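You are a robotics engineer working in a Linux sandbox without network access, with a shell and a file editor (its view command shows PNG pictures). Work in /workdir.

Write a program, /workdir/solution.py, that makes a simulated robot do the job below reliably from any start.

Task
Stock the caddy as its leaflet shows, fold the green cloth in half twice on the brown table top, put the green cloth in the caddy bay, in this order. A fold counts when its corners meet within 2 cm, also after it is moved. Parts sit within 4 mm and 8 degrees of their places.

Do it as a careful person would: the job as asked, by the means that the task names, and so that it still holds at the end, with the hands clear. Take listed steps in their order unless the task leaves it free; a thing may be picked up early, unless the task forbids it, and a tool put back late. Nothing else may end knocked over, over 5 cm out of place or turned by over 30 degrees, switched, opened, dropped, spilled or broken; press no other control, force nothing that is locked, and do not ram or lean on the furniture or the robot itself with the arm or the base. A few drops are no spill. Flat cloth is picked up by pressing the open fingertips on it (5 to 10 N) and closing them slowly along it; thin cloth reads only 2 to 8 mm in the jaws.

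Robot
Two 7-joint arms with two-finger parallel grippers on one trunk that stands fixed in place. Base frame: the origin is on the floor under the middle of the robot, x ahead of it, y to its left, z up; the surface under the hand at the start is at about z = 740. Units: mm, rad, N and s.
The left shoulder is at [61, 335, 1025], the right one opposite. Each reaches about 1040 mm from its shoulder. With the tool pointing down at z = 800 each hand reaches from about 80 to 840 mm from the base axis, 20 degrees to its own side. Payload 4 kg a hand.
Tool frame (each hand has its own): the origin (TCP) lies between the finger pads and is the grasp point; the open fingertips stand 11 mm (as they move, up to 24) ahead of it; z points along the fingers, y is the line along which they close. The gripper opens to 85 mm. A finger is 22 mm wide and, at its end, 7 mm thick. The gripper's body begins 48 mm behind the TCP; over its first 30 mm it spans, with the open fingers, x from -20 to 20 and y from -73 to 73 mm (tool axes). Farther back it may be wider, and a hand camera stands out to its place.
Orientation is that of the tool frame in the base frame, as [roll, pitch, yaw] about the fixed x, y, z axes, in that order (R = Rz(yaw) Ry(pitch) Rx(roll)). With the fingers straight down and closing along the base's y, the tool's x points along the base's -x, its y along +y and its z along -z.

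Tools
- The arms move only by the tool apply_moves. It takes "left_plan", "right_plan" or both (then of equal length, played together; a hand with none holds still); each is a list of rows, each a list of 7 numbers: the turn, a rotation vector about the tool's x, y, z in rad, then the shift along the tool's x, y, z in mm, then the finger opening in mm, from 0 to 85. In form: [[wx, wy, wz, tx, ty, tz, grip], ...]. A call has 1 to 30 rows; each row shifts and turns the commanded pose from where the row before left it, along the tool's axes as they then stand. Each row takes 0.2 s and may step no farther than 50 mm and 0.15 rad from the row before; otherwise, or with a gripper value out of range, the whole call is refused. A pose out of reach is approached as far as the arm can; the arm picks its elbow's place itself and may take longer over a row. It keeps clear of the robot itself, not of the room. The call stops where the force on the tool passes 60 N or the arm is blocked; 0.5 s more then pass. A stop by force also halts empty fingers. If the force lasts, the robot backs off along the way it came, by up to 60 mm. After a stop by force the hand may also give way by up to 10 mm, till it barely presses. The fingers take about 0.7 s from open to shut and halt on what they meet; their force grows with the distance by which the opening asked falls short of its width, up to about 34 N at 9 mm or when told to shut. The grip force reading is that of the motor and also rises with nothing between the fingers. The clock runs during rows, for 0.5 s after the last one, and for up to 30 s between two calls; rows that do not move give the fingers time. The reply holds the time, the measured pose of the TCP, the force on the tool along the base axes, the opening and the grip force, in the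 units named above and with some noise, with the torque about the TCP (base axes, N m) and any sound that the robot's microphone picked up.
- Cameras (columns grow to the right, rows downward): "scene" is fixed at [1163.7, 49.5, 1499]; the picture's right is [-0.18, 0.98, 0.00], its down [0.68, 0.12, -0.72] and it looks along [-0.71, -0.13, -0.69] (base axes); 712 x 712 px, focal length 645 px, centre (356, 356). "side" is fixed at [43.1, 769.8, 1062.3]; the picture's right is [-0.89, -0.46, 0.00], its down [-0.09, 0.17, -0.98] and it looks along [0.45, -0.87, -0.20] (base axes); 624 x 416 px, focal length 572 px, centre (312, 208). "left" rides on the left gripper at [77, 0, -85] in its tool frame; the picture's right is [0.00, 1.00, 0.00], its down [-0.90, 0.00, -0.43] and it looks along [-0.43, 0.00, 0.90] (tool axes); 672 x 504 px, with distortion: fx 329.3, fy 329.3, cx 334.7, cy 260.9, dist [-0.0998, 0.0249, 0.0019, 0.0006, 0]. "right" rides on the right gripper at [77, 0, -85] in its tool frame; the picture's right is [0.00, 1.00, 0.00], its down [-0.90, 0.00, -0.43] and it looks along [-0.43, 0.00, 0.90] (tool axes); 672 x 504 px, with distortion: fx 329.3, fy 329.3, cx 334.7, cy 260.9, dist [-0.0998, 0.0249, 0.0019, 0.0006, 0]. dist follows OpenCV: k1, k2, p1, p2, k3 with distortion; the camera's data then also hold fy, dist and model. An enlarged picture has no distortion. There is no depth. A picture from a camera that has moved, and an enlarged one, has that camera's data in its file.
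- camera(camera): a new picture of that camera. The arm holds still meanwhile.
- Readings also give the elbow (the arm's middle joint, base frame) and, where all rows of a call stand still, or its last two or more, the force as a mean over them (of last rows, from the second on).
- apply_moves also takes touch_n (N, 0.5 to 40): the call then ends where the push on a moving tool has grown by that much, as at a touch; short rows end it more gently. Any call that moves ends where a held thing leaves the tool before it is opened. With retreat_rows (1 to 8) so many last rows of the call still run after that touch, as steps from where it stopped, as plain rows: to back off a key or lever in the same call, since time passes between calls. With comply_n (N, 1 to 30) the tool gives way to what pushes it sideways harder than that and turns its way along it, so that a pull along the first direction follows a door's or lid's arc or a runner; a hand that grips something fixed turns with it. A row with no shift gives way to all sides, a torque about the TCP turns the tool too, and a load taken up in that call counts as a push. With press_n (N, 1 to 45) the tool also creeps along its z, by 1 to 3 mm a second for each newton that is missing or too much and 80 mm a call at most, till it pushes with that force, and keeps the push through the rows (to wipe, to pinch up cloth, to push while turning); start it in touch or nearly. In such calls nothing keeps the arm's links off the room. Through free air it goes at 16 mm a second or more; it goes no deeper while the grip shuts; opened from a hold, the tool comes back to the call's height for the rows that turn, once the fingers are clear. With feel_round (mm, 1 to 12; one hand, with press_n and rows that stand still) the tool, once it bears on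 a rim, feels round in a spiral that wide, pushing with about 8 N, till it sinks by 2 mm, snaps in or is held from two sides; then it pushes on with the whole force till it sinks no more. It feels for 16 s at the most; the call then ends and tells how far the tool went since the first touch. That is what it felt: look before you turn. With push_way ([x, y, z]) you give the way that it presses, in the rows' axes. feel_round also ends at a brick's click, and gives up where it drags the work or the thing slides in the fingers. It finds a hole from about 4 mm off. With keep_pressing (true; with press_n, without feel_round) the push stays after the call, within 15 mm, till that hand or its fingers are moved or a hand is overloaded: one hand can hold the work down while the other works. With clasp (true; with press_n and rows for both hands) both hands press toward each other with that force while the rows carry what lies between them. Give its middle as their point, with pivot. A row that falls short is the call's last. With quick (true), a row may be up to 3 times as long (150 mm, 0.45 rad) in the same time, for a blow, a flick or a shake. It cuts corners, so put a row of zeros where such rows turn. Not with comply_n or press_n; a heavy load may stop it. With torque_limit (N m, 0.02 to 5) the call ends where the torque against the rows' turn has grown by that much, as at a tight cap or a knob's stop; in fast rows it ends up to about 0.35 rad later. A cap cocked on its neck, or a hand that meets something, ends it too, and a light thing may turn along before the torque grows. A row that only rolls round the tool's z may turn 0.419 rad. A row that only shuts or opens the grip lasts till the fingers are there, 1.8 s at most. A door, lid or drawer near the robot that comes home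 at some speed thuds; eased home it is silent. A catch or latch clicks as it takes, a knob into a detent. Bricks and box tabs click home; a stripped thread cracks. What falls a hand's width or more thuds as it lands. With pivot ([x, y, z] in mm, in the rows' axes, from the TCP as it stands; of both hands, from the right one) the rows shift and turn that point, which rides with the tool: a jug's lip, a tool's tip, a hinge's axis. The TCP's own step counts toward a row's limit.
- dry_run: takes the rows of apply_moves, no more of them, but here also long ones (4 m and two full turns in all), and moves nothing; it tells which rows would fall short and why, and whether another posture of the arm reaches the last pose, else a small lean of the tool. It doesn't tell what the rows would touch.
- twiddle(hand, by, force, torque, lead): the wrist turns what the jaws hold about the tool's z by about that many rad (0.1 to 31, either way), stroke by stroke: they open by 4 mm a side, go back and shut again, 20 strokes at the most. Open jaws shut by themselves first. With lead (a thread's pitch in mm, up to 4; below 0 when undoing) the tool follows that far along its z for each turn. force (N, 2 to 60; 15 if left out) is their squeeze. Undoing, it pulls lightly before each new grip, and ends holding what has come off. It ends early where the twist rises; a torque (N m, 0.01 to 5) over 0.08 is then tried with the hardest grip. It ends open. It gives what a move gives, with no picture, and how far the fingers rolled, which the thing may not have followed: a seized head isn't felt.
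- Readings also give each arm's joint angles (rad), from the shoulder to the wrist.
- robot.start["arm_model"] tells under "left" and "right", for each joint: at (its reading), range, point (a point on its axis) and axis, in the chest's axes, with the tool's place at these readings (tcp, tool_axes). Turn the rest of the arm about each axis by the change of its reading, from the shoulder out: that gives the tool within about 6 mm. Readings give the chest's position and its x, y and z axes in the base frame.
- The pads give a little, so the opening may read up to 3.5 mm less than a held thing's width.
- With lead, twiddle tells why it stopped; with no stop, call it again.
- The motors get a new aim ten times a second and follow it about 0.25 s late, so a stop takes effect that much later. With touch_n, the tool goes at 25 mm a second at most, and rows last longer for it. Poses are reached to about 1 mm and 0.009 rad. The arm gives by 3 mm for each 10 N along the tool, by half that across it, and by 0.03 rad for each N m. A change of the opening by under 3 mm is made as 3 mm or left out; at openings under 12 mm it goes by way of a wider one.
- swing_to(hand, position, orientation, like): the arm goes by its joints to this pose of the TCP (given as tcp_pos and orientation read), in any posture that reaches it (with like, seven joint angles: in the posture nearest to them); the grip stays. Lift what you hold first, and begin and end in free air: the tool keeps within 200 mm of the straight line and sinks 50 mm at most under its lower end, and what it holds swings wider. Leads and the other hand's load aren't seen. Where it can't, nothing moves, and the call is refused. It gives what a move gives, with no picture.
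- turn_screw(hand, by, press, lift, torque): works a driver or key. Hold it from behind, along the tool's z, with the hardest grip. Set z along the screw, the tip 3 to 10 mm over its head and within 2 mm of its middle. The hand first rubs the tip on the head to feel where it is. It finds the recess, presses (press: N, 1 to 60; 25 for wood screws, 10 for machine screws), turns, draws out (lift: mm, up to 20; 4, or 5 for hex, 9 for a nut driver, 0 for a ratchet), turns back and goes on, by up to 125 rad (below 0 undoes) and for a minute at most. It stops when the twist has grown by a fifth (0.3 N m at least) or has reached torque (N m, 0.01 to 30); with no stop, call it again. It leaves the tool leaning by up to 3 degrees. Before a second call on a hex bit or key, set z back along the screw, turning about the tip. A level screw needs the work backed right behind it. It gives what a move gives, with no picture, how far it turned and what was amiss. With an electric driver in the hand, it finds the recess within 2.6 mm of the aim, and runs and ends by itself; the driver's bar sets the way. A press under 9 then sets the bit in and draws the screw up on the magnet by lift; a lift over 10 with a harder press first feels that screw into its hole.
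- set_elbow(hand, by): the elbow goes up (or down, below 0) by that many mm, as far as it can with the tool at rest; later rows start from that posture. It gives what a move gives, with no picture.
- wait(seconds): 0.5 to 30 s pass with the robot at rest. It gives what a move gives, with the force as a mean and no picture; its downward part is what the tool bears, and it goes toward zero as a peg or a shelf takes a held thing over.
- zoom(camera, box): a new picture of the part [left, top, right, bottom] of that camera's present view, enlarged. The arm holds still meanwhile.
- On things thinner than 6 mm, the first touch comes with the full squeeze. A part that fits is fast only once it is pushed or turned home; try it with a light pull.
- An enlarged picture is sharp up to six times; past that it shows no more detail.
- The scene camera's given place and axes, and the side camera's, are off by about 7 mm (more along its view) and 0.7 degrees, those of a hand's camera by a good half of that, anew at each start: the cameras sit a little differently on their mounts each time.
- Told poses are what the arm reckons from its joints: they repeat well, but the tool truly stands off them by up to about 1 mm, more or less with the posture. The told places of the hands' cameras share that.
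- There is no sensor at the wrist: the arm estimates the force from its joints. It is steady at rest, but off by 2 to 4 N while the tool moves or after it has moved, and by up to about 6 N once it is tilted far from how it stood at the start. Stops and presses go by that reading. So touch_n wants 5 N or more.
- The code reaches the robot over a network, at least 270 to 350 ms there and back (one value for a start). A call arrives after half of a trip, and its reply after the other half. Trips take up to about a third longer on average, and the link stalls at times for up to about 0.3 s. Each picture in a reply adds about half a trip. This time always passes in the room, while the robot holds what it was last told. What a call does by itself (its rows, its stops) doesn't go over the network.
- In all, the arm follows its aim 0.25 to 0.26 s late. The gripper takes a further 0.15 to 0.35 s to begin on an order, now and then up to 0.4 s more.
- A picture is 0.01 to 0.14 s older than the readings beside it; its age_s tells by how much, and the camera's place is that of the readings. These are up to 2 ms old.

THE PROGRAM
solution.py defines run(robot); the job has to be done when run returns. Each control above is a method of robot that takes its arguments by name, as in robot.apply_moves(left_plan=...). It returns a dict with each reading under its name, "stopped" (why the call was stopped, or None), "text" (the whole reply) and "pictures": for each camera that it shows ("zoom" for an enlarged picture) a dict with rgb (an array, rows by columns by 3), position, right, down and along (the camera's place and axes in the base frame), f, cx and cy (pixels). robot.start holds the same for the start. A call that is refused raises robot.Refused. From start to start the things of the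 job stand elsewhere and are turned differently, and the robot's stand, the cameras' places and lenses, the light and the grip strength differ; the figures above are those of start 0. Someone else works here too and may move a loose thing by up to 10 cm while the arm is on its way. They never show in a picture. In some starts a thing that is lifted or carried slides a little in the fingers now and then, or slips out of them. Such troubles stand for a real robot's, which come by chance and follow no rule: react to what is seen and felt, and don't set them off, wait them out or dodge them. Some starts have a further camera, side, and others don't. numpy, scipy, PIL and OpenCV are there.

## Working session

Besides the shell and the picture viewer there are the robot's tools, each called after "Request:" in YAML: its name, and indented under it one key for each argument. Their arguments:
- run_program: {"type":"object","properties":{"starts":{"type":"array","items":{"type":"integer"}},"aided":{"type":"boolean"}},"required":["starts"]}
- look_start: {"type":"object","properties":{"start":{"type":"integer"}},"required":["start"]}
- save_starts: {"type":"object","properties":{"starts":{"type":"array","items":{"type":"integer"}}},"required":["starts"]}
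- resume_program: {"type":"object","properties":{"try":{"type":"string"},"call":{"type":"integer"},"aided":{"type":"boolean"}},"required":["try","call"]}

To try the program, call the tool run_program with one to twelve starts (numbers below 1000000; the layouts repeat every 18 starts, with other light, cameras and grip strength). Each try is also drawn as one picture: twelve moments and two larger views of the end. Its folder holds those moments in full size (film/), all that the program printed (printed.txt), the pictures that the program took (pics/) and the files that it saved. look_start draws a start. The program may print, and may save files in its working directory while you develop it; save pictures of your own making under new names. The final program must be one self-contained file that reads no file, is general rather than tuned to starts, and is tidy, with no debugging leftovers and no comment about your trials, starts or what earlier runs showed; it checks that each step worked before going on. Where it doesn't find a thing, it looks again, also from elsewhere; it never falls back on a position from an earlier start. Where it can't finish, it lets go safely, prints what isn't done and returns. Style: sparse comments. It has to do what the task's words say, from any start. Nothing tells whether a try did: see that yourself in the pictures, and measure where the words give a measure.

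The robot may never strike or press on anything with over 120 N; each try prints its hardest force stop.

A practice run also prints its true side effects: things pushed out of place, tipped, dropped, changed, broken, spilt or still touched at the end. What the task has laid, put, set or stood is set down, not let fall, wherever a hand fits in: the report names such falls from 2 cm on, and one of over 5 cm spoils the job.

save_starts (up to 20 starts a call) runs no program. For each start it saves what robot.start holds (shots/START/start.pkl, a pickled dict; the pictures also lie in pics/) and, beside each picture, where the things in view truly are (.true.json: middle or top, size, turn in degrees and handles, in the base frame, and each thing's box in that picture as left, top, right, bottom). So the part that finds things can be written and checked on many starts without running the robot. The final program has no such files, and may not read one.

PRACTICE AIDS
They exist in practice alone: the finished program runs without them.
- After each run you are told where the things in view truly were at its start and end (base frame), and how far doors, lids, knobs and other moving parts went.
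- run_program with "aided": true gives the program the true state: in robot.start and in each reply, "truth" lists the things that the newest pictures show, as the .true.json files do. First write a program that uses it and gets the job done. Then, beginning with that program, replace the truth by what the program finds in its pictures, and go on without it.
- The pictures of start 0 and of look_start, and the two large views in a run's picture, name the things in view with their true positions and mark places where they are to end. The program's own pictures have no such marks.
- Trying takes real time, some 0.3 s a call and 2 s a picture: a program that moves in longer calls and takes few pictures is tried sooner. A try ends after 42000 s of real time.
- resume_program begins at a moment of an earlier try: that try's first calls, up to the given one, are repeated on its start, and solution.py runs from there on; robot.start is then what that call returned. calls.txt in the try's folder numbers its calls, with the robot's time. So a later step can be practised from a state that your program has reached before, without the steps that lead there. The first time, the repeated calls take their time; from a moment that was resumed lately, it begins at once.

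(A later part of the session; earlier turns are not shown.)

View /workdir/dev/a.png

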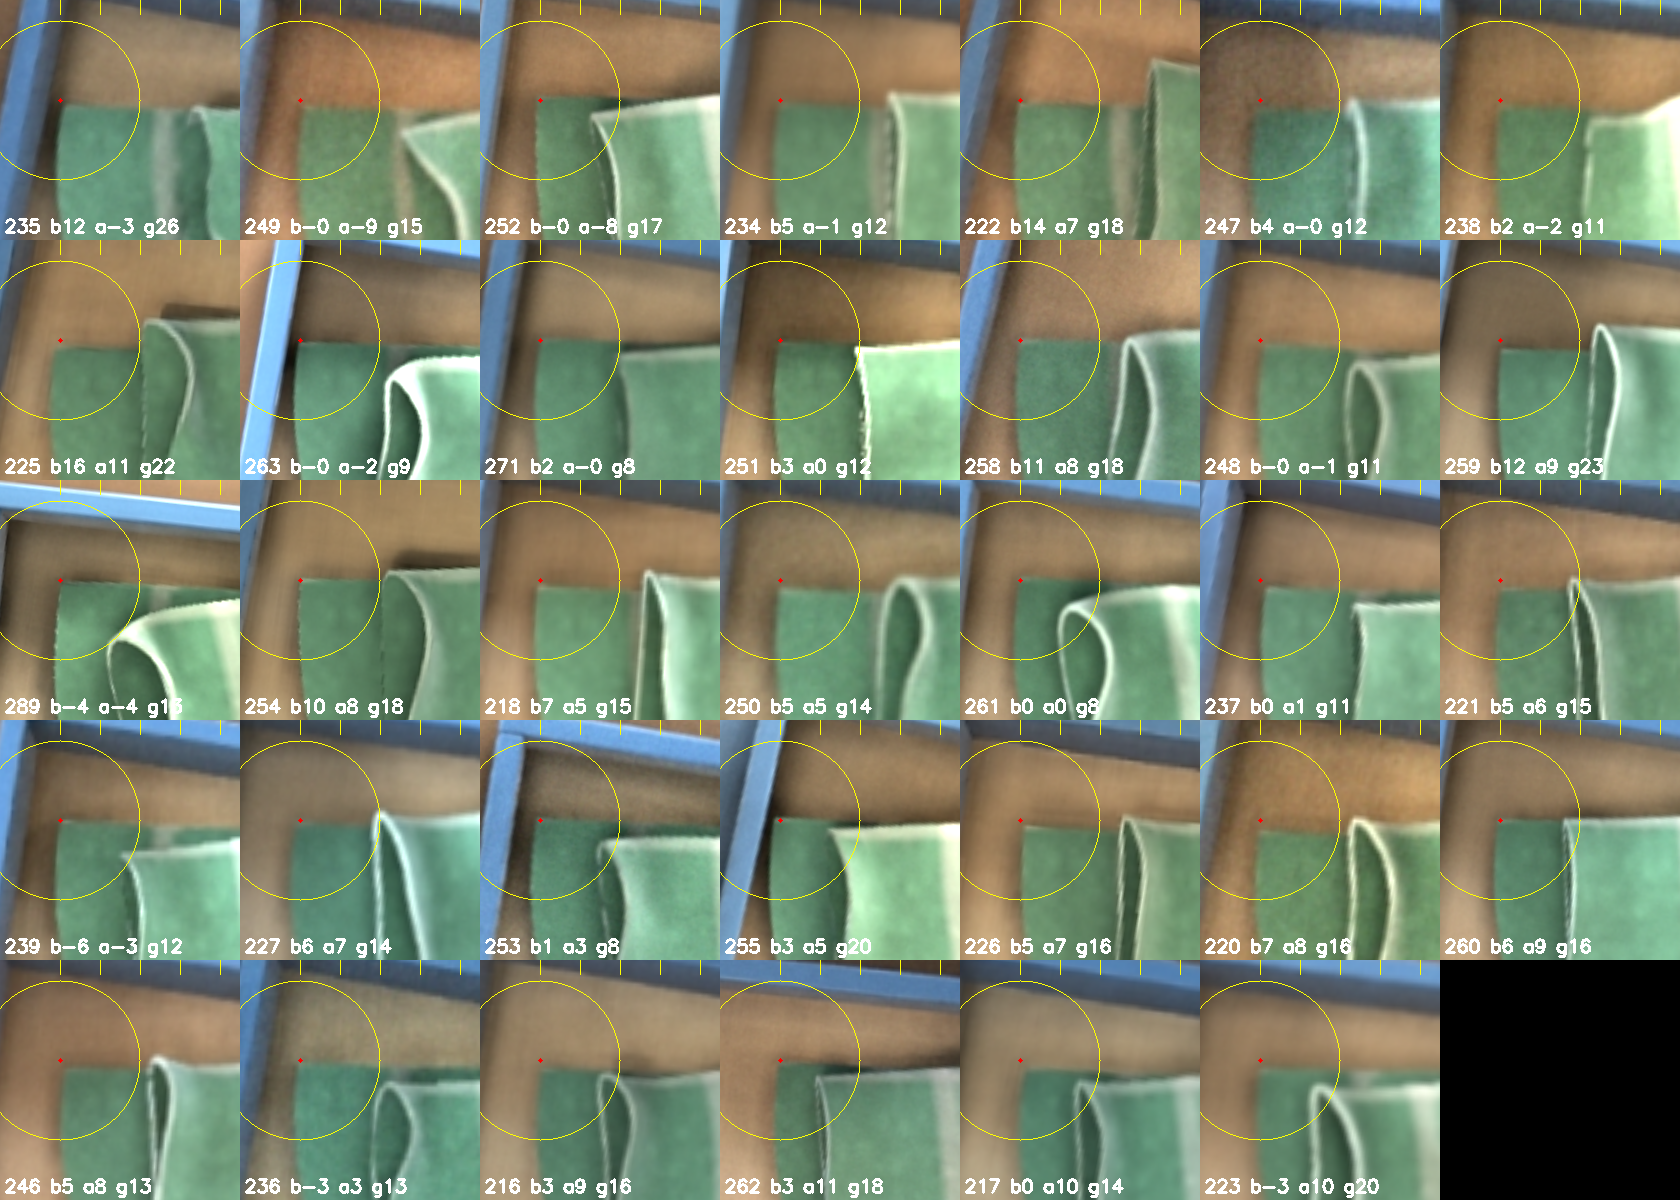

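Request:
run_program:
  starts: [318,319,320,321,322,323,324,325,326,327,328,329]

```text
start 318: the program ran to its end; ended at 289 s after 131 calls; force stops 0; side effects: none; picture: runs/033_start318/film.png
truly, at the start (base frame, mm): blue caddy middle [587.0, -319.0, 773.0], turned -94.0 degrees; filler tub middle [425.0, -130.0, 761.0], turned 13.0 degrees; roller sleeve middle [685.0, -116.0, 778.0], turned 152.0 degrees; stain bottle middle [605.0, -159.0, 773.0], turned -123.0 degrees; green cloth middle [539.0, 150.0, 741.0], its own corners [[426.0, -71.0, 741.0], [722.0, 0.0, 741.0], [646.0, 356.0, 741.0], [349.0, 286.0, 741.0]], 100% lying open; brown table top top [680.0, 225.0, 740.0], turned -90.0 degrees; caddy bay top [622.0, -321.0, 746.0], turned -94.0 degrees; white mailer right inner wall middle [490.0, 387.0, 741.0], turned to 0.0 degrees (shut 90.0, open 0.0); white mailer right wall top middle [490.0, 419.0, 741.0], turned to 0.0 degrees (shut 90.0, open 0.0)
truly, at the end (base frame, mm): blue caddy middle [587.0, -319.0, 773.0], turned -94.0 degrees; filler tub middle [464.0, -251.0, 767.0], turned -43.0 degrees; roller sleeve middle [460.0, -317.0, 800.0], turned 138.0 degrees; stain bottle middle [456.0, -373.0, 779.0], turned -49.0 degrees; green cloth middle [629.0, -327.0, 754.0], its own corners [[714.0, -252.0, 748.0], [705.0, -258.0, 752.0], [707.0, -248.0, 747.0], [704.0, -250.0, 749.0]], 25% lying open; brown table top top [680.0, 225.0, 740.0], turned -90.0 degrees; caddy bay top [622.0, -321.0, 746.0], turned -94.0 degrees; white mailer right front ear middle [405.0, 460.0, 741.0], turned to -0.0 degrees (shut 90.0, open 0.0); white mailer front wall middle [404.0, 570.0, 741.0], turned to 0.0 degrees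 (shut 90.0, open 0.0); white mailer right outer wall middle [490.0, 452.0, 741.0], turned to -0.0 degrees (shut 90.0, open 0.0); white mailer right wall top middle [490.0, 419.0, 741.0], turned to 0.0 degrees (shut 90.0, open 0.0); white mailer middle [490.0, 570.0, 741.0], turned -90.0 degrees; white mailer right inner wall middle [490.0, 387.0, 741.0], turned to 0.0 degrees (shut 90.0, open 0.0); white mailer right back ear middle [574.0, 460.0, 741.0], turned to 0.0 degrees (shut 90.0, open 0.0); white mailer left front ear middle [405.0, 680.0, 741.0], turned to -0.0 degrees (shut 90.0, open 0.0); white mailer back wall middle [576.0, 570.0, 741.0], turned to -0.0 degrees (shut 90.0, open 0.0)
truly, parts that move: white mailer right inner wall turns from 90 (shut) to 0 (open) degrees: 0 at the start, 0 to 0 on the way, 0 at the end; white mailer right wall top turns from 90 (shut) to 0 (open) degrees: 0 at the start, 0 to 0 on the way, 0 at the end; white mailer right front ear turns from 90 (shut) to 0 (open) degrees: -0 at the start, -0 to -0 on the way, -0 at the end; white mailer front wall turns from 90 (shut) to 0 (open) degrees: 0 at the start, 0 to 0 on the way, 0 at the end; white mailer right outer wall turns from 90 (shut) to 0 (open) degrees: -0 at the start, -0 to -0 on the way, -0 at the end; white mailer right back ear turns from 90 (shut) to 0 (open) degrees: 0 at the start, 0 to 0 on the way, 0 at the end; white mailer left front ear turns from 90 (shut) to 0 (open) degrees: -0 at the start, -0 to -0 on the way, -0 at the end; white mailer back wall turns from 90 (shut) to 0 (open) degrees: -0 at the start, -0 to -0 on the way, -0 at the end

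start 319: the program ran to its end; ended at 283 s after 131 calls; force stops 0; side effects: none; picture: runs/033_start319/film.png
truly, at the start (base frame, mm): blue caddy middle [600.0, -366.0, 773.0], turned -93.0 degrees; filler tub middle [566.0, -213.0, 761.0], turned -97.0 degrees; roller sleeve middle [642.0, -174.0, 778.0], turned 138.0 degrees; stain bottle middle [476.0, -199.0, 773.0], turned 135.0 degrees; green cloth middle [586.0, 109.0, 741.0], its own corners [[454.0, -102.0, 741.0], [756.0, -57.0, 741.0], [711.0, 305.0, 741.0], [409.0, 260.0, 741.0]], 100% lying open; brown table top top [730.0, 175.0, 740.0], turned -90.0 degrees; caddy bay top [635.0, -368.0, 746.0], turned -93.0 degrees
truly, at the end (base frame, mm): blue caddy middle [600.0, -366.0, 773.0], turned -93.0 degrees; filler tub middle [476.0, -299.0, 767.0], turned 163.0 degrees; roller sleeve middle [473.0, -365.0, 800.0], turned 120.0 degrees; stain bottle middle [469.0, -422.0, 779.0], turned -153.0 degrees; green cloth middle [648.0, -380.0, 756.0], its own corners [[721.0, -294.0, 749.0], [712.0, -300.0, 753.0], [717.0, -299.0, 747.0], [712.0, -298.0, 748.0]], 24% lying open; brown table top top [730.0, 175.0, 740.0], turned -90.0 degrees; caddy bay top [635.0, -368.0, 746.0], turned -93.0 degrees; white mailer front wall middle [454.0, 520.0, 741.0], turned to 0.0 degrees (shut 90.0, open 0.0); white mailer right front ear middle [455.0, 410.0, 741.0], turned to -0.0 degrees (shut 90.0, open 0.0); white mailer middle [540.0, 520.0, 741.0], turned -90.0 degrees; white mailer left front ear middle [455.0, 630.0, 741.0], turned to -0.0 degrees (shut 90.0, open 0.0); white mailer right outer wall middle [540.0, 402.0, 741.0], turned to -0.0 degrees (shut 90.0, open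 0.0); white mailer right wall top middle [540.0, 369.0, 741.0], turned to 0.0 degrees (shut 90.0, open 0.0); white mailer right inner wall middle [540.0, 337.0, 741.0], turned to 0.0 degrees (shut 90.0, open 0.0); white mailer left outer wall middle [540.0, 638.0, 741.0], turned to -0.0 degrees (shut 90.0, open 0.0); white mailer back wall middle [626.0, 520.0, 741.0], turned to -0.0 degrees (shut 90.0, open 0.0)
truly, parts that move: white mailer front wall turns from 90 (shut) to 0 (open) degrees: 0 at the start, 0 to 0 on the way, 0 at the end; white mailer right front ear turns from 90 (shut) to 0 (open) degrees: -0 at the start, -0 to -0 on the way, -0 at the end; white mailer left front ear turns from 90 (shut) to 0 (open) degrees: -0 at the start, -0 to -0 on the way, -0 at the end; white mailer right outer wall turns from 90 (shut) to 0 (open) degrees: -0 at the start, -0 to -0 on the way, -0 at the end; white mailer right wall top turns from 90 (shut) to 0 (open) degrees: 0 at the start, 0 to 0 on the way, 0 at the end; white mailer right inner wall turns from 90 (shut) to 0 (open) degrees: 0 at the start, 0 to 0 on the way, 0 at the end; white mailer left outer wall turns from 90 (shut) to 0 (open) degrees: -0 at the start, -0 to -0 on the way, -0 at the end; white mailer back wall turns from 90 (shut) to 0 (open) degrees: -0 at the start, -0 to -0 on the way, -0 at the end

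start 320: the program ran to its end; ended at 289 s after 131 calls; force stops 0; side effects: none; picture: runs/033_start320/film.png
truly, at the start (base frame, mm): blue caddy middle [668.0, -265.0, 773.0], turned -90.0 degrees; filler tub middle [498.0, -110.0, 761.0], turned -163.0 degrees; roller sleeve middle [829.0, -106.0, 778.0], turned -6.0 degrees; stain bottle middle [622.0, -122.0, 773.0], turned 12.0 degrees; green cloth middle [609.0, 202.0, 741.0], its own corners [[465.0, 0.0, 741.0], [769.0, 27.0, 741.0], [745.0, 391.0, 741.0], [441.0, 364.0, 741.0]], 100% lying open; brown table top top [780.0, 275.0, 740.0], turned -90.0 degrees; caddy bay top [703.0, -266.0, 746.0], turned -90.0 degrees
truly, at the end (base frame, mm): blue caddy middle [668.0, -265.0, 773.0], turned -90.0 degrees; filler tub middle [541.0, -205.0, 767.0], turned 113.0 degrees; roller sleeve middle [539.0, -270.0, 800.0], turned -22.0 degrees; stain bottle middle [539.0, -327.0, 779.0], turned 27.0 degrees; green cloth middle [705.0, -280.0, 755.0], its own corners [[789.0, -195.0, 747.0], [783.0, -201.0, 753.0], [732.0, -200.0, 747.0], [776.0, -208.0, 749.0]], 25% lying open; brown table top top [780.0, 275.0, 740.0], turned -90.0 degrees; caddy bay top [703.0, -266.0, 746.0], turned -90.0 degrees; white mailer right front ear middle [505.0, 510.0, 741.0], turned to -0.0 degrees (shut 90.0, open 0.0); white mailer front wall middle [504.0, 620.0, 741.0], turned to 0.0 degrees (shut 90.0, open 0.0); white mailer right wall top middle [590.0, 469.0, 741.0], turned to 0.0 degrees (shut 90.0, open 0.0); white mailer right outer wall middle [590.0, 502.0, 741.0], turned to -0.0 degrees (shut 90.0, open 0.0); white mailer right inner wall middle [590.0, 437.0, 741.0], turned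 to 0.0 degrees (shut 90.0, open 0.0); white mailer middle [590.0, 620.0, 741.0], turned -90.0 degrees; white mailer left front ear middle [505.0, 730.0, 741.0], turned to -0.0 degrees (shut 90.0, open 0.0); white mailer right back ear middle [674.0, 510.0, 741.0], turned to 0.0 degrees (shut 90.0, open 0.0); white mailer back wall middle [676.0, 620.0, 741.0], turned to -0.0 degrees (shut 90.0, open 0.0)
truly, parts that move: white mailer right front ear turns from 90 (shut) to 0 (open) degrees: -0 at the start, -0 to -0 on the way, -0 at the end; white mailer front wall turns from 90 (shut) to 0 (open) degrees: 0 at the start, 0 to 0 on the way, 0 at the end; white mailer right wall top turns from 90 (shut) to 0 (open) degrees: 0 at the start, 0 to 0 on the way, 0 at the end; white mailer right outer wall turns from 90 (shut) to 0 (open) degrees: -0 at the start, -0 to -0 on the way, -0 at the end; white mailer right inner wall turns from 90 (shut) to 0 (open) degrees: 0 at the start, 0 to 0 on the way, 0 at the end; white mailer right back ear turns from 90 (shut) to 0 (open) degrees: 0 at the start, 0 to 0 on the way, 0 at the end; white mailer back wall turns from 90 (shut) to 0 (open) degrees: -0 at the start, -0 to -0 on the way, -0 at the end; white mailer left front ear turns from 90 (shut) to 0 (open) degrees: -0 at the start, -0 to -0 on the way, -0 at the end

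start 321: the program ran to its end; ended at 321 s after 140 calls; force stops 0; side effects: none; picture: runs/033_start321/film.png
truly, at the start (base frame, mm): blue caddy middle [571.0, -253.0, 773.0], turned 90.0 degrees; filler tub middle [468.0, -81.0, 761.0], turned -104.0 degrees; roller sleeve middle [541.0, -69.0, 778.0], turned 39.0 degrees; stain bottle middle [703.0, -9.0, 774.0], turned -43.0 degrees; green cloth middle [593.0, 180.0, 741.0], its own corners [[430.0, -8.0, 741.0], [734.0, -10.0, 741.0], [745.0, 354.0, 741.0], [442.0, 357.0, 741.0]], 100% lying open; brown table top top [680.0, 275.0, 740.0], turned -90.0 degrees; caddy bay top [536.0, -253.0, 746.0], turned 90.0 degrees; white mailer right inner wall middle [490.0, 437.0, 741.0], turned to 0.0 degrees (shut 90.0, open 0.0); white mailer right wall top middle [490.0, 469.0, 741.0], turned to 0.0 degrees (shut 90.0, open 0.0); leaflet middle [887.0, -109.0, 873.0], turned -84.0 degrees; white mailer right outer wall middle [490.0, 502.0, 741.0], turned to -0.0 degrees (shut 90.0, open 0.0); white mailer right back ear middle [574.0, 510.0, 741.0], turned to 0.0 degrees (shut 90.0, open 0.0)
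truly, at the end (base frame, mm): blue caddy middle [570.0, -253.0, 773.0], turned 90.0 degrees; filler tub middle [697.0, -314.0, 767.0], turned 0.0 degrees; roller sleeve middle [698.0, -248.0, 800.0], turned 164.0 degrees; stain bottle middle [698.0, -192.0, 779.0], turned -136.0 degrees; green cloth middle [548.0, -266.0, 756.0], its own corners [[615.0, -178.0, 750.0], [610.0, -185.0, 752.0], [615.0, -178.0, 747.0], [607.0, -179.0, 749.0]], 24% lying open; brown table top top [680.0, 275.0, 740.0], turned -90.0 degrees; caddy bay top [535.0, -253.0, 746.0], turned 90.0 degrees; white mailer right front ear middle [405.0, 510.0, 741.0], turned to -0.0 degrees (shut 90.0, open 0.0); white mailer right wall top middle [490.0, 469.0, 741.0], turned to 0.0 degrees (shut 90.0, open 0.0); white mailer right outer wall middle [490.0, 502.0, 741.0], turned to -0.0 degrees (shut 90.0, open 0.0); white mailer right inner wall middle [490.0, 437.0, 741.0], turned to 0.0 degrees (shut 90.0, open 0.0); white mailer front wall middle [404.0, 620.0, 741.0], turned to 0.0 degrees (shut 90.0, open 0.0); white mailer middle [490.0, 620.0, 741.0], turned -90.0 degrees; white mailer right back ear middle [574.0, 510.0, 741.0], turned to 0.0 degrees (shut 90.0, open 0.0); white mailer back wall middle [576.0, 620.0, 741.0], turned to -0.0 degrees (shut 90.0, open 0.0); white mailer right lid wing middle [661.0, 522.0, 741.0], turned to 0.0 degrees (shut 90.0, open 0.0)
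truly, parts that move: white mailer right inner wall turns from 90 (shut) to 0 (open) degrees: 0 at the start, 0 to 0 on the way, 0 at the end; white mailer right wall top turns from 90 (shut) to 0 (open) degrees: 0 at the start, 0 to 0 on the way, 0 at the end; white mailer right outer wall turns from 90 (shut) to 0 (open) degrees: -0 at the start, -0 to -0 on the way, -0 at the end; white mailer right back ear turns from 90 (shut) to 0 (open) degrees: 0 at the start, 0 to 0 on the way, 0 at the end; white mailer right front ear turns from 90 (shut) to 0 (open) degrees: -0 at the start, -0 to -0 on the way, -0 at the end; white mailer front wall turns from 90 (shut) to 0 (open) degrees: 0 at the start, 0 to 0 on the way, 0 at the end; white mailer back wall turns from 90 (shut) to 0 (open) degrees: -0 at the start, -0 to -0 on the way, -0 at the end; white mailer right lid wing turns from 90 (shut) to 0 (open) degrees: 0 at the start, 0 to 0 on the way, 0 at the end

start 322: the program ran to its end; ended at 306 s after 132 calls; force stops 0; side effects: none; picture: runs/033_start322/film.png
truly, at the start (base frame, mm): blue caddy middle [568.0, -298.0, 773.0], turned -94.0 degrees; filler tub middle [510.0, -130.0, 761.0], turned 78.0 degrees; roller sleeve middle [750.0, -70.0, 778.0], turned -169.0 degrees; stain bottle middle [730.0, -134.0, 773.0], turned -177.0 degrees; green cloth middle [586.0, 166.0, 741.0], its own corners [[452.0, -43.0, 741.0], [754.0, -1.0, 741.0], [712.0, 361.0, 741.0], [411.0, 318.0, 741.0]], 100% lying open; brown table top top [730.0, 225.0, 740.0], turned -90.0 degrees; caddy bay top [603.0, -301.0, 746.0], turned -94.0 degrees; white mailer right inner wall middle [540.0, 387.0, 741.0], turned to 0.0 degrees (shut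 90.0, open 0.0); white mailer right wall top middle [540.0, 419.0, 741.0], turned to 0.0 degrees (shut 90.0, open 0.0)
truly, at the end (base frame, mm): blue caddy middle [568.0, -298.0, 773.0], turned -94.0 degrees; filler tub middle [444.0, -232.0, 767.0], turned 22.0 degrees; roller sleeve middle [440.0, -297.0, 800.0], turned 23.0 degrees; stain bottle middle [437.0, -353.0, 779.0], turned 104.0 degrees; green cloth middle [615.0, -308.0, 754.0], its own corners [[687.0, -218.0, 748.0], [682.0, -225.0, 752.0], [687.0, -225.0, 747.0], [680.0, -226.0, 748.0]], 26% lying open; brown table top top [730.0, 225.0, 740.0], turned -90.0 degrees; caddy bay top [603.0, -301.0, 746.0], turned -94.0 degrees; white mailer right front ear middle [455.0, 460.0, 741.0], turned to -0.0 degrees (shut 90.0, open 0.0); white mailer front wall middle [454.0, 570.0, 741.0], turned to 0.0 degrees (shut 90.0, open 0.0); white mailer right outer wall middle [540.0, 452.0, 741.0], turned to -0.0 degrees (shut 90.0, open 0.0); white mailer right wall top middle [540.0, 419.0, 741.0], turned to 0.0 degrees (shut 90.0, open 0.0); white mailer middle [540.0, 570.0, 741.0], turned -90.0 degrees; white mailer right inner wall middle [540.0, 387.0, 741.0], turned to 0.0 degrees (shut 90.0, open 0.0); white mailer left front ear middle [455.0, 680.0, 741.0], turned to -0.0 degrees (shut 90.0, open 0.0); white mailer right back ear middle [624.0, 460.0, 741.0], turned to 0.0 degrees (shut 90.0, open 0.0); white mailer left outer wall middle [540.0, 688.0, 741.0], turned to -0.0 degrees (shut 90.0, open 0.0)
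truly, parts that move: white mailer right inner wall turns from 90 (shut) to 0 (open) degrees: 0 at the start, 0 to 0 on the way, 0 at the end; white mailer right wall top turns from 90 (shut) to 0 (open) degrees: 0 at the start, 0 to 0 on the way, 0 at the end; white mailer right front ear turns from 90 (shut) to 0 (open) degrees: -0 at the start, -0 to -0 on the way, -0 at the end; white mailer front wall turns from 90 (shut) to 0 (open) degrees: 0 at the start, 0 to 0 on the way, 0 at the end; white mailer right outer wall turns from 90 (shut) to 0 (open) degrees: -0 at the start, -0 to -0 on the way, -0 at the end; white mailer right back ear turns from 90 (shut) to 0 (open) degrees: 0 at the start, 0 to 0 on the way, 0 at the end; white mailer back wall turns from 90 (shut) to 0 (open) degrees: -0 at the start, -0 to -0 on the way, -0 at the end; white mailer left outer wall turns from 90 (shut) to 0 (open) degrees: -0 at the start, -0 to -0 on the way, -0 at the end

start 323: the program ran to its end; ended at 284 s after 131 calls; force stops 0; side effects: none; picture: runs/033_start323/film.png
truly, at the start (base frame, mm): blue caddy middle [545.0, -367.0, 773.0], turned -89.0 degrees; filler tub middle [631.0, -197.0, 761.0], turned 122.0 degrees; roller sleeve middle [479.0, -162.0, 778.0], turned -133.0 degrees; stain bottle middle [405.0, -229.0, 773.0], turned -40.0 degrees; green cloth middle [557.0, 68.0, 741.0], its own corners [[380.0, -107.0, 741.0], [684.0, -132.0, 741.0], [722.0, 231.0, 741.0], [418.0, 255.0, 741.0]], 100% lying open; brown table top top [680.0, 175.0, 740.0], turned -90.0 degrees; caddy bay top [580.0, -367.0, 746.0], turned -89.0 degrees; leaflet middle [858.0, -118.0, 873.0], turned -96.0 degrees
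truly, at the end (base frame, mm): blue caddy middle [545.0, -367.0, 773.0], turned -89.0 degrees; filler tub middle [417.0, -308.0, 767.0], turned 86.0 degrees; roller sleeve middle [417.0, -374.0, 800.0], turned -162.0 degrees; stain bottle middle [418.0, -432.0, 779.0], turned -62.0 degrees; green cloth middle [597.0, -381.0, 759.0], its own corners [[660.0, -291.0, 749.0], [651.0, -297.0, 753.0], [660.0, -293.0, 747.0], [653.0, -294.0, 749.0]], 23% lying open; brown table top top [680.0, 175.0, 740.0], turned -90.0 degrees; caddy bay top [580.0, -367.0, 746.0], turned -89.0 degrees; white mailer front wall middle [404.0, 520.0, 741.0], turned to 0.0 degrees (shut 90.0, open 0.0); white mailer right front ear middle [405.0, 410.0, 741.0], turned to -0.0 degrees (shut 90.0, open 0.0); white mailer middle [490.0, 520.0, 741.0], turned -90.0 degrees; white mailer right outer wall middle [490.0, 402.0, 741.0], turned to -0.0 degrees (shut 90.0, open 0.0); white mailer right wall top middle [490.0, 369.0, 741.0], turned to 0.0 degrees (shut 90.0, open 0.0); white mailer right inner wall middle [490.0, 337.0, 741.0], turned to 0.0 degrees (shut 90.0, open 0.0); white mailer back wall middle [576.0, 520.0, 741.0], turned to -0.0 degrees (shut 90.0, open 0.0); white mailer right back ear middle [575.0, 410.0, 741.0], turned to 0.0 degrees (shut 90.0, open 0.0); white mailer lid middle [660.0, 520.0, 741.0], turned to -0.0 degrees (shut 90.0, open 0.0)
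truly, parts that move: white mailer front wall turns from 90 (shut) to 0 (open) degrees: 0 at the start, 0 to 0 on the way, 0 at the end; white mailer right front ear turns from 90 (shut) to 0 (open) degrees: -0 at the start, -0 to -0 on the way, -0 at the end; white mailer right outer wall turns from 90 (shut) to 0 (open) degrees: -0 at the start, -0 to -0 on the way, -0 at the end; white mailer right wall top turns from 90 (shut) to 0 (open) degrees: 0 at the start, 0 to 0 on the way, 0 at the end; white mailer right inner wall turns from 90 (shut) to 0 (open) degrees: 0 at the start, 0 to 0 on the way, 0 at the end; white mailer back wall turns from 90 (shut) to 0 (open) degrees: -0 at the start, -0 to -0 on the way, -0 at the end; white mailer right back ear turns from 90 (shut) to 0 (open) degrees: 0 at the start, 0 to 0 on the way, 0 at the end; white mailer lid turns from 90 (shut) to 0 (open) degrees: -0 at the start, -0 to -0 on the way, -0 at the end

start 324: the program ran to its end; ended at 315 s after 148 calls; force stops 0; side effects: none; picture: runs/033_start324/film.png
truly, at the start (base frame, mm): blue caddy middle [570.0, -308.0, 773.0], turned -90.0 degrees; filler tub middle [717.0, -27.0, 761.0], turned 116.0 degrees; roller sleeve middle [702.0, -115.0, 778.0], turned -26.0 degrees; stain bottle middle [401.0, -156.0, 773.0], turned 150.0 degrees; green cloth middle [548.0, 122.0, 741.0], its own corners [[386.0, -67.0, 741.0], [691.0, -67.0, 741.0], [699.0, 297.0, 741.0], [394.0, 298.0, 741.0]], 100% lying open; brown table top top [680.0, 225.0, 740.0], turned -90.0 degrees; caddy bay top [605.0, -308.0, 746.0], turned -90.0 degrees; white mailer right inner wall middle [490.0, 387.0, 741.0], turned to 0.0 degrees (shut 90.0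, open 0.0)
truly, at the end (base frame, mm): blue caddy middle [570.0, -309.0, 773.0], turned -90.0 degrees; filler tub middle [443.0, -250.0, 767.0], turned -78.0 degrees; roller sleeve middle [442.0, -316.0, 800.0], turned -105.0 degrees; stain bottle middle [444.0, -372.0, 779.0], turned -105.0 degrees; green cloth middle [616.0, -317.0, 755.0], its own corners [[688.0, -232.0, 749.0], [679.0, -238.0, 755.0], [687.0, -232.0, 747.0], [682.0, -232.0, 748.0]], 24% lying open; brown table top top [680.0, 225.0, 740.0], turned -90.0 degrees; caddy bay top [605.0, -308.0, 746.0], turned -90.0 degrees; white mailer right front ear middle [405.0, 460.0, 741.0], turned to -0.0 degrees (shut 90.0, open 0.0); white mailer right outer wall middle [490.0, 452.0, 741.0], turned to -0.0 degrees (shut 90.0, open 0.0); white mailer right wall top middle [490.0, 419.0, 741.0], turned to 0.0 degrees (shut 90.0, open 0.0); white mailer middle [490.0, 570.0, 741.0], turned -90.0 degrees; white mailer right inner wall middle [490.0, 387.0, 741.0], turned to 0.0 degrees (shut 90.0, open 0.0); white mailer right back ear middle [575.0, 460.0, 741.0], turned to 0.0 degrees (shut 90.0, open 0.0); white mailer left front ear middle [405.0, 680.0, 741.0], turned to -0.0 degrees (shut 90.0, open 0.0); white mailer back wall middle [576.0, 570.0, 741.0], turned to -0.0 degrees (shut 90.0, open 0.0); white mailer right lid wing middle [661.0, 471.0, 741.0], turned to 0.0 degrees (shut 90.0, open 0.0)
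truly, parts that move: white mailer right inner wall turns from 90 (shut) to 0 (open) degrees: 0 at the start, 0 to 0 on the way, 0 at the end; white mailer right front ear turns from 90 (shut) to 0 (open) degrees: -0 at the start, -0 to -0 on the way, -0 at the end; white mailer front wall turns from 90 (shut) to 0 (open) degrees: 0 at the start, 0 to 0 on the way, 0 at the end; white mailer right outer wall turns from 90 (shut) to 0 (open) degrees: -0 at the start, -0 to -0 on the way, -0 at the end; white mailer right wall top turns from 90 (shut) to 0 (open) degrees: 0 at the start, 0 to 0 on the way, 0 at the end; white mailer right back ear turns from 90 (shut) to 0 (open) degrees: 0 at the start, 0 to 0 on the way, 0 at the end; white mailer left front ear turns from 90 (shut) to 0 (open) degrees: -0 at the start, -0 to -0 on the way, -0 at the end; white mailer back wall turns from 90 (shut) to 0 (open) degrees: -0 at the start, -0 to -0 on the way, -0 at the end

start 325: the program ran to its end; ended at 326 s after 151 calls; force stops 0; side effects: none; picture: runs/033_start325/film.png
truly, at the start (base frame, mm): blue caddy middle [617.0, -213.0, 773.0], turned -86.0 degrees; filler tub middle [536.0, -36.0, 761.0], turned -29.0 degrees; roller sleeve middle [692.0, -16.0, 778.0], turned 94.0 degrees; stain bottle middle [608.0, -17.0, 773.0], turned 150.0 degrees; green cloth middle [673.0, 227.0, 742.0], its own corners [[555.0, 15.0, 741.0], [810.0, 69.0, 741.0], [796.0, 418.0, 742.0], [495.0, 375.0, 741.0]], 99% lying open; brown table top top [780.0, 325.0, 740.0], turned -90.0 degrees; caddy bay top [652.0, -211.0, 746.0], turned -86.0 degrees; white mailer right inner wall middle [590.0, 487.0, 741.0], turned to 0.0 degrees (shut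 90.0, open 0.0); white mailer right wall top middle [590.0, 519.0, 741.0], turned to 0.0 degrees (shut 90.0, open 0.0)
truly, at the end (base frame, mm): blue caddy middle [617.0, -213.0, 773.0], turned -86.0 degrees; filler tub middle [486.0, -163.0, 767.0], turned -78.0 degrees; roller sleeve middle [491.0, -229.0, 800.0], turned 68.0 degrees; stain bottle middle [495.0, -285.0, 779.0], turned -146.0 degrees; green cloth middle [661.0, -218.0, 756.0], its own corners [[724.0, -130.0, 750.0], [716.0, -138.0, 753.0], [727.0, -127.0, 747.0], [725.0, -128.0, 749.0]], 25% lying open; brown table top top [780.0, 325.0, 740.0], turned -90.0 degrees; caddy bay top [652.0, -211.0, 746.0], turned -86.0 degrees; white mailer right front ear middle [505.0, 560.0, 741.0], turned to -0.0 degrees (shut 90.0, open 0.0); white mailer right inner wall middle [590.0, 487.0, 741.0], turned to 0.0 degrees (shut 90.0, open 0.0); white mailer right wall top middle [590.0, 519.0, 741.0], turned to 0.0 degrees (shut 90.0, open 0.0); white mailer right outer wall middle [590.0, 552.0, 741.0], turned to -0.0 degrees (shut 90.0, open 0.0); white mailer front wall middle [504.0, 670.0, 741.0], turned to 0.0 degrees (shut 90.0, open 0.0); white mailer middle [590.0, 670.0, 741.0], turned -90.0 degrees; white mailer right back ear middle [674.0, 560.0, 741.0], turned to 0.0 degrees (shut 90.0, open 0.0); white mailer left front ear middle [505.0, 780.0, 741.0], turned to -0.0 degrees (shut 90.0, open 0.0); white mailer back wall middle [676.0, 670.0, 741.0], turned to -0.0 degrees (shut 90.0, open 0.0)
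truly, parts that move: white mailer right inner wall turns from 90 (shut) to 0 (open) degrees: 0 at the start, 0 to 0 on the way, 0 at the end; white mailer right wall top turns from 90 (shut) to 0 (open) degrees: 0 at the start, 0 to 0 on the way, 0 at the end; white mailer right front ear turns from 90 (shut) to 0 (open) degrees: -0 at the start, -0 to -0 on the way, -0 at the end; white mailer right outer wall turns from 90 (shut) to 0 (open) degrees: -0 at the start, -0 to -0 on the way, -0 at the end; white mailer front wall turns from 90 (shut) to 0 (open) degrees: 0 at the start, 0 to 0 on the way, 0 at the end; white mailer right back ear turns from 90 (shut) to 0 (open) degrees: 0 at the start, 0 to 0 on the way, 0 at the end; white mailer left front ear turns from 90 (shut) to 0 (open) degrees: -0 at the start, -0 to -0 on the way, -0 at the end; white mailer back wall turns from 90 (shut) to 0 (open) degrees: -0 at the start, -0 to -0 on the way, -0 at the end

start 326: the program ran to its end; ended at 306 s after 132 calls; force stops 0; side effects: none; picture: runs/033_start326/film.png
truly, at the start (base frame, mm): blue caddy middle [559.0, -338.0, 773.0], turned 87.0 degrees; filler tub middle [486.0, -115.0, 761.0], turned -24.0 degrees; roller sleeve middle [725.0, -141.0, 778.0], turned 81.0 degrees; stain bottle middle [561.0, -146.0, 773.0], turned -150.0 degrees; green cloth middle [531.0, 128.0, 741.0], its own corners [[332.0, -22.0, 741.0], [630.0, -87.0, 741.0], [716.0, 267.0, 741.0], [418.0, 332.0, 741.0]], 100% lying open; brown table top top [680.0, 225.0, 740.0], turned -90.0 degrees; caddy bay top [524.0, -336.0, 746.0], turned 87.0 degrees; white mailer right inner wall middle [490.0, 387.0, 741.0], turned to 0.0 degrees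 (shut 90.0, open 0.0); white mailer right wall top middle [490.0, 419.0, 741.0], turned to 0.0 degrees (shut 90.0, open 0.0); white mailer right outer wall middle [490.0, 452.0, 741.0], turned to -0.0 degrees (shut 90.0, open 0.0); white mailer right back ear middle [574.0, 460.0, 741.0], turned to 0.0 degrees (shut 90.0, open 0.0)
truly, at the end (base frame, mm): blue caddy middle [559.0, -338.0, 773.0], turned 87.0 degrees; filler tub middle [682.0, -405.0, 767.0], turned -46.0 degrees; roller sleeve middle [686.0, -339.0, 800.0], turned 137.0 degrees; stain bottle middle [689.0, -283.0, 779.0], turned 101.0 degrees; green cloth middle [533.0, -346.0, 755.0], its own corners [[607.0, -258.0, 749.0], [601.0, -266.0, 753.0], [606.0, -265.0, 747.0], [599.0, -264.0, 748.0]], 25% lying open; brown table top top [680.0, 225.0, 740.0], turned -90.0 degrees; caddy bay top [524.0, -335.0, 746.0], turned 87.0 degrees; white mailer right front ear middle [405.0, 460.0, 741.0], turned to -0.0 degrees (shut 90.0, open 0.0); white mailer front wall middle [404.0, 570.0, 741.0], turned to 0.0 degrees (shut 90.0, open 0.0); white mailer right outer wall middle [490.0, 452.0, 741.0], turned to -0.0 degrees (shut 90.0, open 0.0); white mailer right wall top middle [490.0, 419.0, 741.0], turned to 0.0 degrees (shut 90.0, open 0.0); white mailer middle [490.0, 570.0, 741.0], turned -90.0 degrees; white mailer right inner wall middle [490.0, 387.0, 741.0], turned to 0.0 degrees (shut 90.0, open 0.0); white mailer right back ear middle [574.0, 460.0, 741.0], turned to 0.0 degrees (shut 90.0, open 0.0); white mailer left front ear middle [405.0, 680.0, 741.0], turned to -0.0 degrees (shut 90.0, open 0.0); white mailer back wall middle [576.0, 570.0, 741.0], turned to -0.0 degrees (shut 90.0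, open 0.0)
truly, parts that move: white mailer right inner wall turns from 90 (shut) to 0 (open) degrees: 0 at the start, 0 to 0 on the way, 0 at the end; white mailer right wall top turns from 90 (shut) to 0 (open) degrees: 0 at the start, 0 to 0 on the way, 0 at the end; white mailer right outer wall turns from 90 (shut) to 0 (open) degrees: -0 at the start, -0 to -0 on the way, -0 at the end; white mailer right back ear turns from 90 (shut) to 0 (open) degrees: 0 at the start, 0 to 0 on the way, 0 at the end; white mailer right front ear turns from 90 (shut) to 0 (open) degrees: -0 at the start, -0 to -0 on the way, -0 at the end; white mailer front wall turns from 90 (shut) to 0 (open) degrees: 0 at the start, 0 to 0 on the way, 0 at the end; white mailer left front ear turns from 90 (shut) to 0 (open) degrees: -0 at the start, -0 to -0 on the way, -0 at the end; white mailer back wall turns from 90 (shut) to 0 (open) degrees: -0 at the start, -0 to -0 on the way, -0 at the end

start 327: the program ran to its end; ended at 300 s after 132 calls; force stops 0; side effects: none; picture: runs/033_start327/film.png
truly, at the start (base frame, mm): blue caddy middle [586.0, -272.0, 773.0], turned 98.0 degrees; filler tub middle [480.0, -80.0, 761.0], turned -70.0 degrees; roller sleeve middle [788.0, -63.0, 778.0], turned -115.0 degrees; stain bottle middle [580.0, -102.0, 773.0], turned 115.0 degrees; green cloth middle [553.0, 152.0, 741.0], its own corners [[400.0, -44.0, 741.0], [705.0, -31.0, 741.0], [697.0, 334.0, 741.0], [393.0, 321.0, 741.0]], 100% lying open; brown table top top [730.0, 275.0, 740.0], turned -90.0 degrees; caddy bay top [551.0, -277.0, 746.0], turned 98.0 degrees; white mailer right inner wall middle [540.0, 437.0, 741.0], turned to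 0.0 degrees (shut 90.0, open 0.0)
truly, at the end (base frame, mm): blue caddy middle [586.0, -272.0, 773.0], turned 98.0 degrees; filler tub middle [720.0, -315.0, 767.0], turned 111.0 degrees; roller sleeve middle [710.0, -249.0, 800.0], turned 163.0 degrees; stain bottle middle [703.0, -193.0, 779.0], turned 2.0 degrees; green cloth middle [558.0, -283.0, 755.0], its own corners [[622.0, -190.0, 750.0], [613.0, -197.0, 753.0], [622.0, -190.0, 747.0], [619.0, -192.0, 749.0]], 26% lying open; brown table top top [730.0, 275.0, 740.0], turned -90.0 degrees; caddy bay top [551.0, -277.0, 746.0], turned 98.0 degrees; white mailer right front ear middle [455.0, 510.0, 741.0], turned to -0.0 degrees (shut 90.0, open 0.0); white mailer front wall middle [454.0, 620.0, 741.0], turned to 0.0 degrees (shut 90.0, open 0.0); white mailer right wall top middle [540.0, 469.0, 741.0], turned to 0.0 degrees (shut 90.0, open 0.0); white mailer right outer wall middle [540.0, 502.0, 741.0], turned to -0.0 degrees (shut 90.0, open 0.0); white mailer right inner wall middle [540.0, 437.0, 741.0], turned to 0.0 degrees (shut 90.0, open 0.0); white mailer middle [540.0, 620.0, 741.0], turned -90.0 degrees; white mailer left front ear middle [455.0, 730.0, 741.0], turned to -0.0 degrees (shut 90.0, open 0.0); white mailer right lid wing middle [711.0, 521.0, 741.0], turned to 0.0 degrees (shut 90.0, open 0.0)
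truly, parts that move: white mailer right inner wall turns from 90 (shut) to 0 (open) degrees: 0 at the start, 0 to 0 on the way, 0 at the end; white mailer right front ear turns from 90 (shut) to 0 (open) degrees: -0 at the start, -0 to -0 on the way, -0 at the end; white mailer right wall top turns from 90 (shut) to 0 (open) degrees: 0 at the start, 0 to 0 on the way, 0 at the end; white mailer right outer wall turns from 90 (shut) to 0 (open) degrees: -0 at the start, -0 to -0 on the way, -0 at the end; white mailer right back ear turns from 90 (shut) to 0 (open) degrees: 0 at the start, 0 to 0 on the way, 0 at the end; white mailer back wall turns from 90 (shut) to 0 (open) degrees: -0 at the start, -0 to -0 on the way, -0 at the end; white mailer right lid wing turns from 90 (shut) to 0 (open) degrees: 0 at the start, 0 to 0 on the way, 0 at the end; white mailer left back ear turns from 90 (shut) to 0 (open) degrees: 0 at the start, 0 to 0 on the way, 0 at the end

start 328: the program ran to its end; ended at 298 s after 132 calls; force stops 0; side effects: none; picture: runs/033_start328/film.png
truly, at the start (base frame, mm): blue caddy middle [513.0, -364.0, 773.0], turned -91.0 degrees; filler tub middle [706.0, -125.0, 761.0], turned 80.0 degrees; roller sleeve middle [653.0, -205.0, 778.0], turned -27.0 degrees; stain bottle middle [496.0, -170.0, 773.0], turned 81.0 degrees; green cloth middle [586.0, 98.0, 741.0], its own corners [[415.0, -83.0, 741.0], [719.0, -98.0, 741.0], [746.0, 266.0, 741.0], [441.0, 281.0, 741.0]], 100% lying open; brown table top top [680.0, 175.0, 740.0], turned -90.0 degrees; caddy bay top [548.0, -364.0, 746.0], turned -91.0 degrees; white mailer right inner wall middle [490.0, 337.0, 741.0], turned to 0.0 degrees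 (shut 90.0, open 0.0); white mailer right wall top middle [490.0, 369.0, 741.0], turned to 0.0 degrees (shut 90.0, open 0.0); white mailer right outer wall middle [490.0, 402.0, 741.0], turned to -0.0 degrees (shut 90.0, open 0.0); white mailer right back ear middle [575.0, 410.0, 741.0], turned to 0.0 degrees (shut 90.0, open 0.0); white mailer right front ear middle [405.0, 410.0, 741.0], turned to -0.0 degrees (shut 90.0, open 0.0); white mailer right lid wing middle [661.0, 422.0, 741.0], turned to 0.0 degrees (shut 90.0, open 0.0); leaflet middle [877.0, -108.0, 873.0], turned -96.0 degrees
truly, at the end (base frame, mm): blue caddy middle [513.0, -364.0, 773.0], turned -91.0 degrees; filler tub middle [387.0, -302.0, 767.0], turned -92.0 degrees; roller sleeve middle [385.0, -368.0, 800.0], turned -162.0 degrees; stain bottle middle [386.0, -424.0, 779.0], turned 154.0 degrees; green cloth middle [558.0, -374.0, 756.0], its own corners [[633.0, -290.0, 749.0], [622.0, -295.0, 752.0], [630.0, -290.0, 747.0], [624.0, -290.0, 748.0]], 24% lying open; brown table top top [680.0, 175.0, 740.0], turned -90.0 degrees; caddy bay top [548.0, -364.0, 746.0], turned -91.0 degrees; white mailer front wall middle [404.0, 520.0, 741.0], turned to 0.0 degrees (shut 90.0, open 0.0); white mailer right front ear middle [405.0, 410.0, 741.0], turned to -0.0 degrees (shut 90.0, open 0.0); white mailer middle [490.0, 520.0, 741.0], turned -90.0 degrees; white mailer right outer wall middle [490.0, 402.0, 741.0], turned to -0.0 degrees (shut 90.0, open 0.0); white mailer right wall top middle [490.0, 369.0, 741.0], turned to 0.0 degrees (shut 90.0, open 0.0); white mailer right inner wall middle [490.0, 337.0, 741.0], turned to 0.0 degrees (shut 90.0, open 0.0); white mailer back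 wall middle [576.0, 520.0, 741.0], turned to -0.0 degrees (shut 90.0, open 0.0); white mailer right back ear middle [575.0, 410.0, 741.0], turned to 0.0 degrees (shut 90.0, open 0.0); white mailer lid middle [660.0, 520.0, 741.0], turned to -0.0 degrees (shut 90.0, open 0.0)
truly, parts that move: white mailer right inner wall turns from 90 (shut) to 0 (open) degrees: 0 at the start, 0 to 0 on the way, 0 at the end; white mailer right wall top turns from 90 (shut) to 0 (open) degrees: 0 at the start, 0 to 0 on the way, 0 at the end; white mailer right outer wall turns from 90 (shut) to 0 (open) degrees: -0 at the start, -0 to -0 on the way, -0 at the end; white mailer right back ear turns from 90 (shut) to 0 (open) degrees: 0 at the start, 0 to 0 on the way, 0 at the end; white mailer right front ear turns from 90 (shut) to 0 (open) degrees: -0 at the start, -0 to -0 on the way, -0 at the end; white mailer right lid wing turns from 90 (shut) to 0 (open) degrees: 0 at the start, 0 to 0 on the way, 0 at the end; white mailer front wall turns from 90 (shut) to 0 (open) degrees: 0 at the start, 0 to 0 on the way, 0 at the end; white mailer back wall turns from 90 (shut) to 0 (open) degrees: -0 at the start, -0 to -0 on the way, -0 at the end

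start 329: the program ran to its end; ended at 298 s after 131 calls; force stops 0; side effects: none; picture: runs/033_start329/film.png
truly, at the start (base frame, mm): blue caddy middle [610.0, -221.0, 773.0], turned -94.0 degrees; filler tub middle [632.0, -48.0, 761.0], turned -83.0 degrees; roller sleeve middle [514.0, -35.0, 778.0], turned -174.0 degrees; stain bottle middle [711.0, -20.0, 773.0], turned -94.0 degrees; green cloth middle [573.0, 241.0, 741.0], its own corners [[412.0, 51.0, 741.0], [717.0, 53.0, 741.0], [723.0, 418.0, 741.0], [418.0, 415.0, 741.0]], 100% lying open; brown table top top [730.0, 325.0, 740.0], turned -90.0 degrees; caddy bay top [645.0, -223.0, 746.0], turned -94.0 degrees; leaflet middle [905.0, 70.0, 873.0], turned -91.0 degrees; white mailer right inner wall middle [540.0, 487.0, 741.0], turned to 0.0 degrees (shut 90.0, open 0.0)
truly, at the end (base frame, mm): blue caddy middle [610.0, -221.0, 773.0], turned -94.0 degrees; filler tub middle [487.0, -152.0, 767.0], turned -94.0 degrees; roller sleeve middle [482.0, -219.0, 800.0], turned 175.0 degrees; stain bottle middle [479.0, -275.0, 779.0], turned -38.0 degrees; green cloth middle [652.0, -229.0, 755.0], its own corners [[736.0, -154.0, 747.0], [723.0, -158.0, 754.0], [731.0, -151.0, 747.0], [725.0, -150.0, 748.0]], 26% lying open; brown table top top [730.0, 325.0, 740.0], turned -90.0 degrees; caddy bay top [645.0, -223.0, 746.0], turned -94.0 degrees; white mailer right front ear middle [455.0, 560.0, 741.0], turned to -0.0 degrees (shut 90.0, open 0.0); white mailer right inner wall middle [540.0, 487.0, 741.0], turned to 0.0 degrees (shut 90.0, open 0.0); white mailer right wall top middle [540.0, 519.0, 741.0], turned to 0.0 degrees (shut 90.0, open 0.0);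 white mailer right outer wall middle [540.0, 552.0, 741.0], turned to -0.0 degrees (shut 90.0, open 0.0); white mailer front wall middle [454.0, 670.0, 741.0], turned to 0.0 degrees (shut 90.0, open 0.0); white mailer middle [540.0, 670.0, 741.0], turned -90.0 degrees; white mailer right back ear middle [625.0, 560.0, 741.0], turned to 0.0 degrees (shut 90.0, open 0.0); white mailer left front ear middle [455.0, 780.0, 741.0], turned to -0.0 degrees (shut 90.0, open 0.0); white mailer back wall middle [626.0, 670.0, 741.0], turned to -0.0 degrees (shut 90.0, open 0.0)
truly, parts that move: white mailer right inner wall turns from 90 (shut) to 0 (open) degrees: 0 at the start, 0 to 0 on the way, 0 at the end; white mailer right front ear turns from 90 (shut) to 0 (open) degrees: -0 at the start, -0 to -0 on the way, -0 at the end; white mailer right wall top turns from 90 (shut) to 0 (open) degrees: 0 at the start, 0 to 0 on the way, 0 at the end; white mailer right outer wall turns from 90 (shut) to 0 (open) degrees: -0 at the start, -0 to -0 on the way, -0 at the end; white mailer front wall turns from 90 (shut) to 0 (open) degrees: 0 at the start, 0 to 0 on the way, 0 at the end; white mailer right back ear turns from 90 (shut) to 0 (open) degrees: 0 at the start, 0 to 0 on the way, 0 at the end; white mailer left front ear turns from 90 (shut) to 0 (open) degrees: -0 at the start, -0 to -0 on the way, -0 at the end; white mailer back wall turns from 90 (shut) to 0 (open) degrees: -0 at the start, -0 to -0 on the way, -0 at the end
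```

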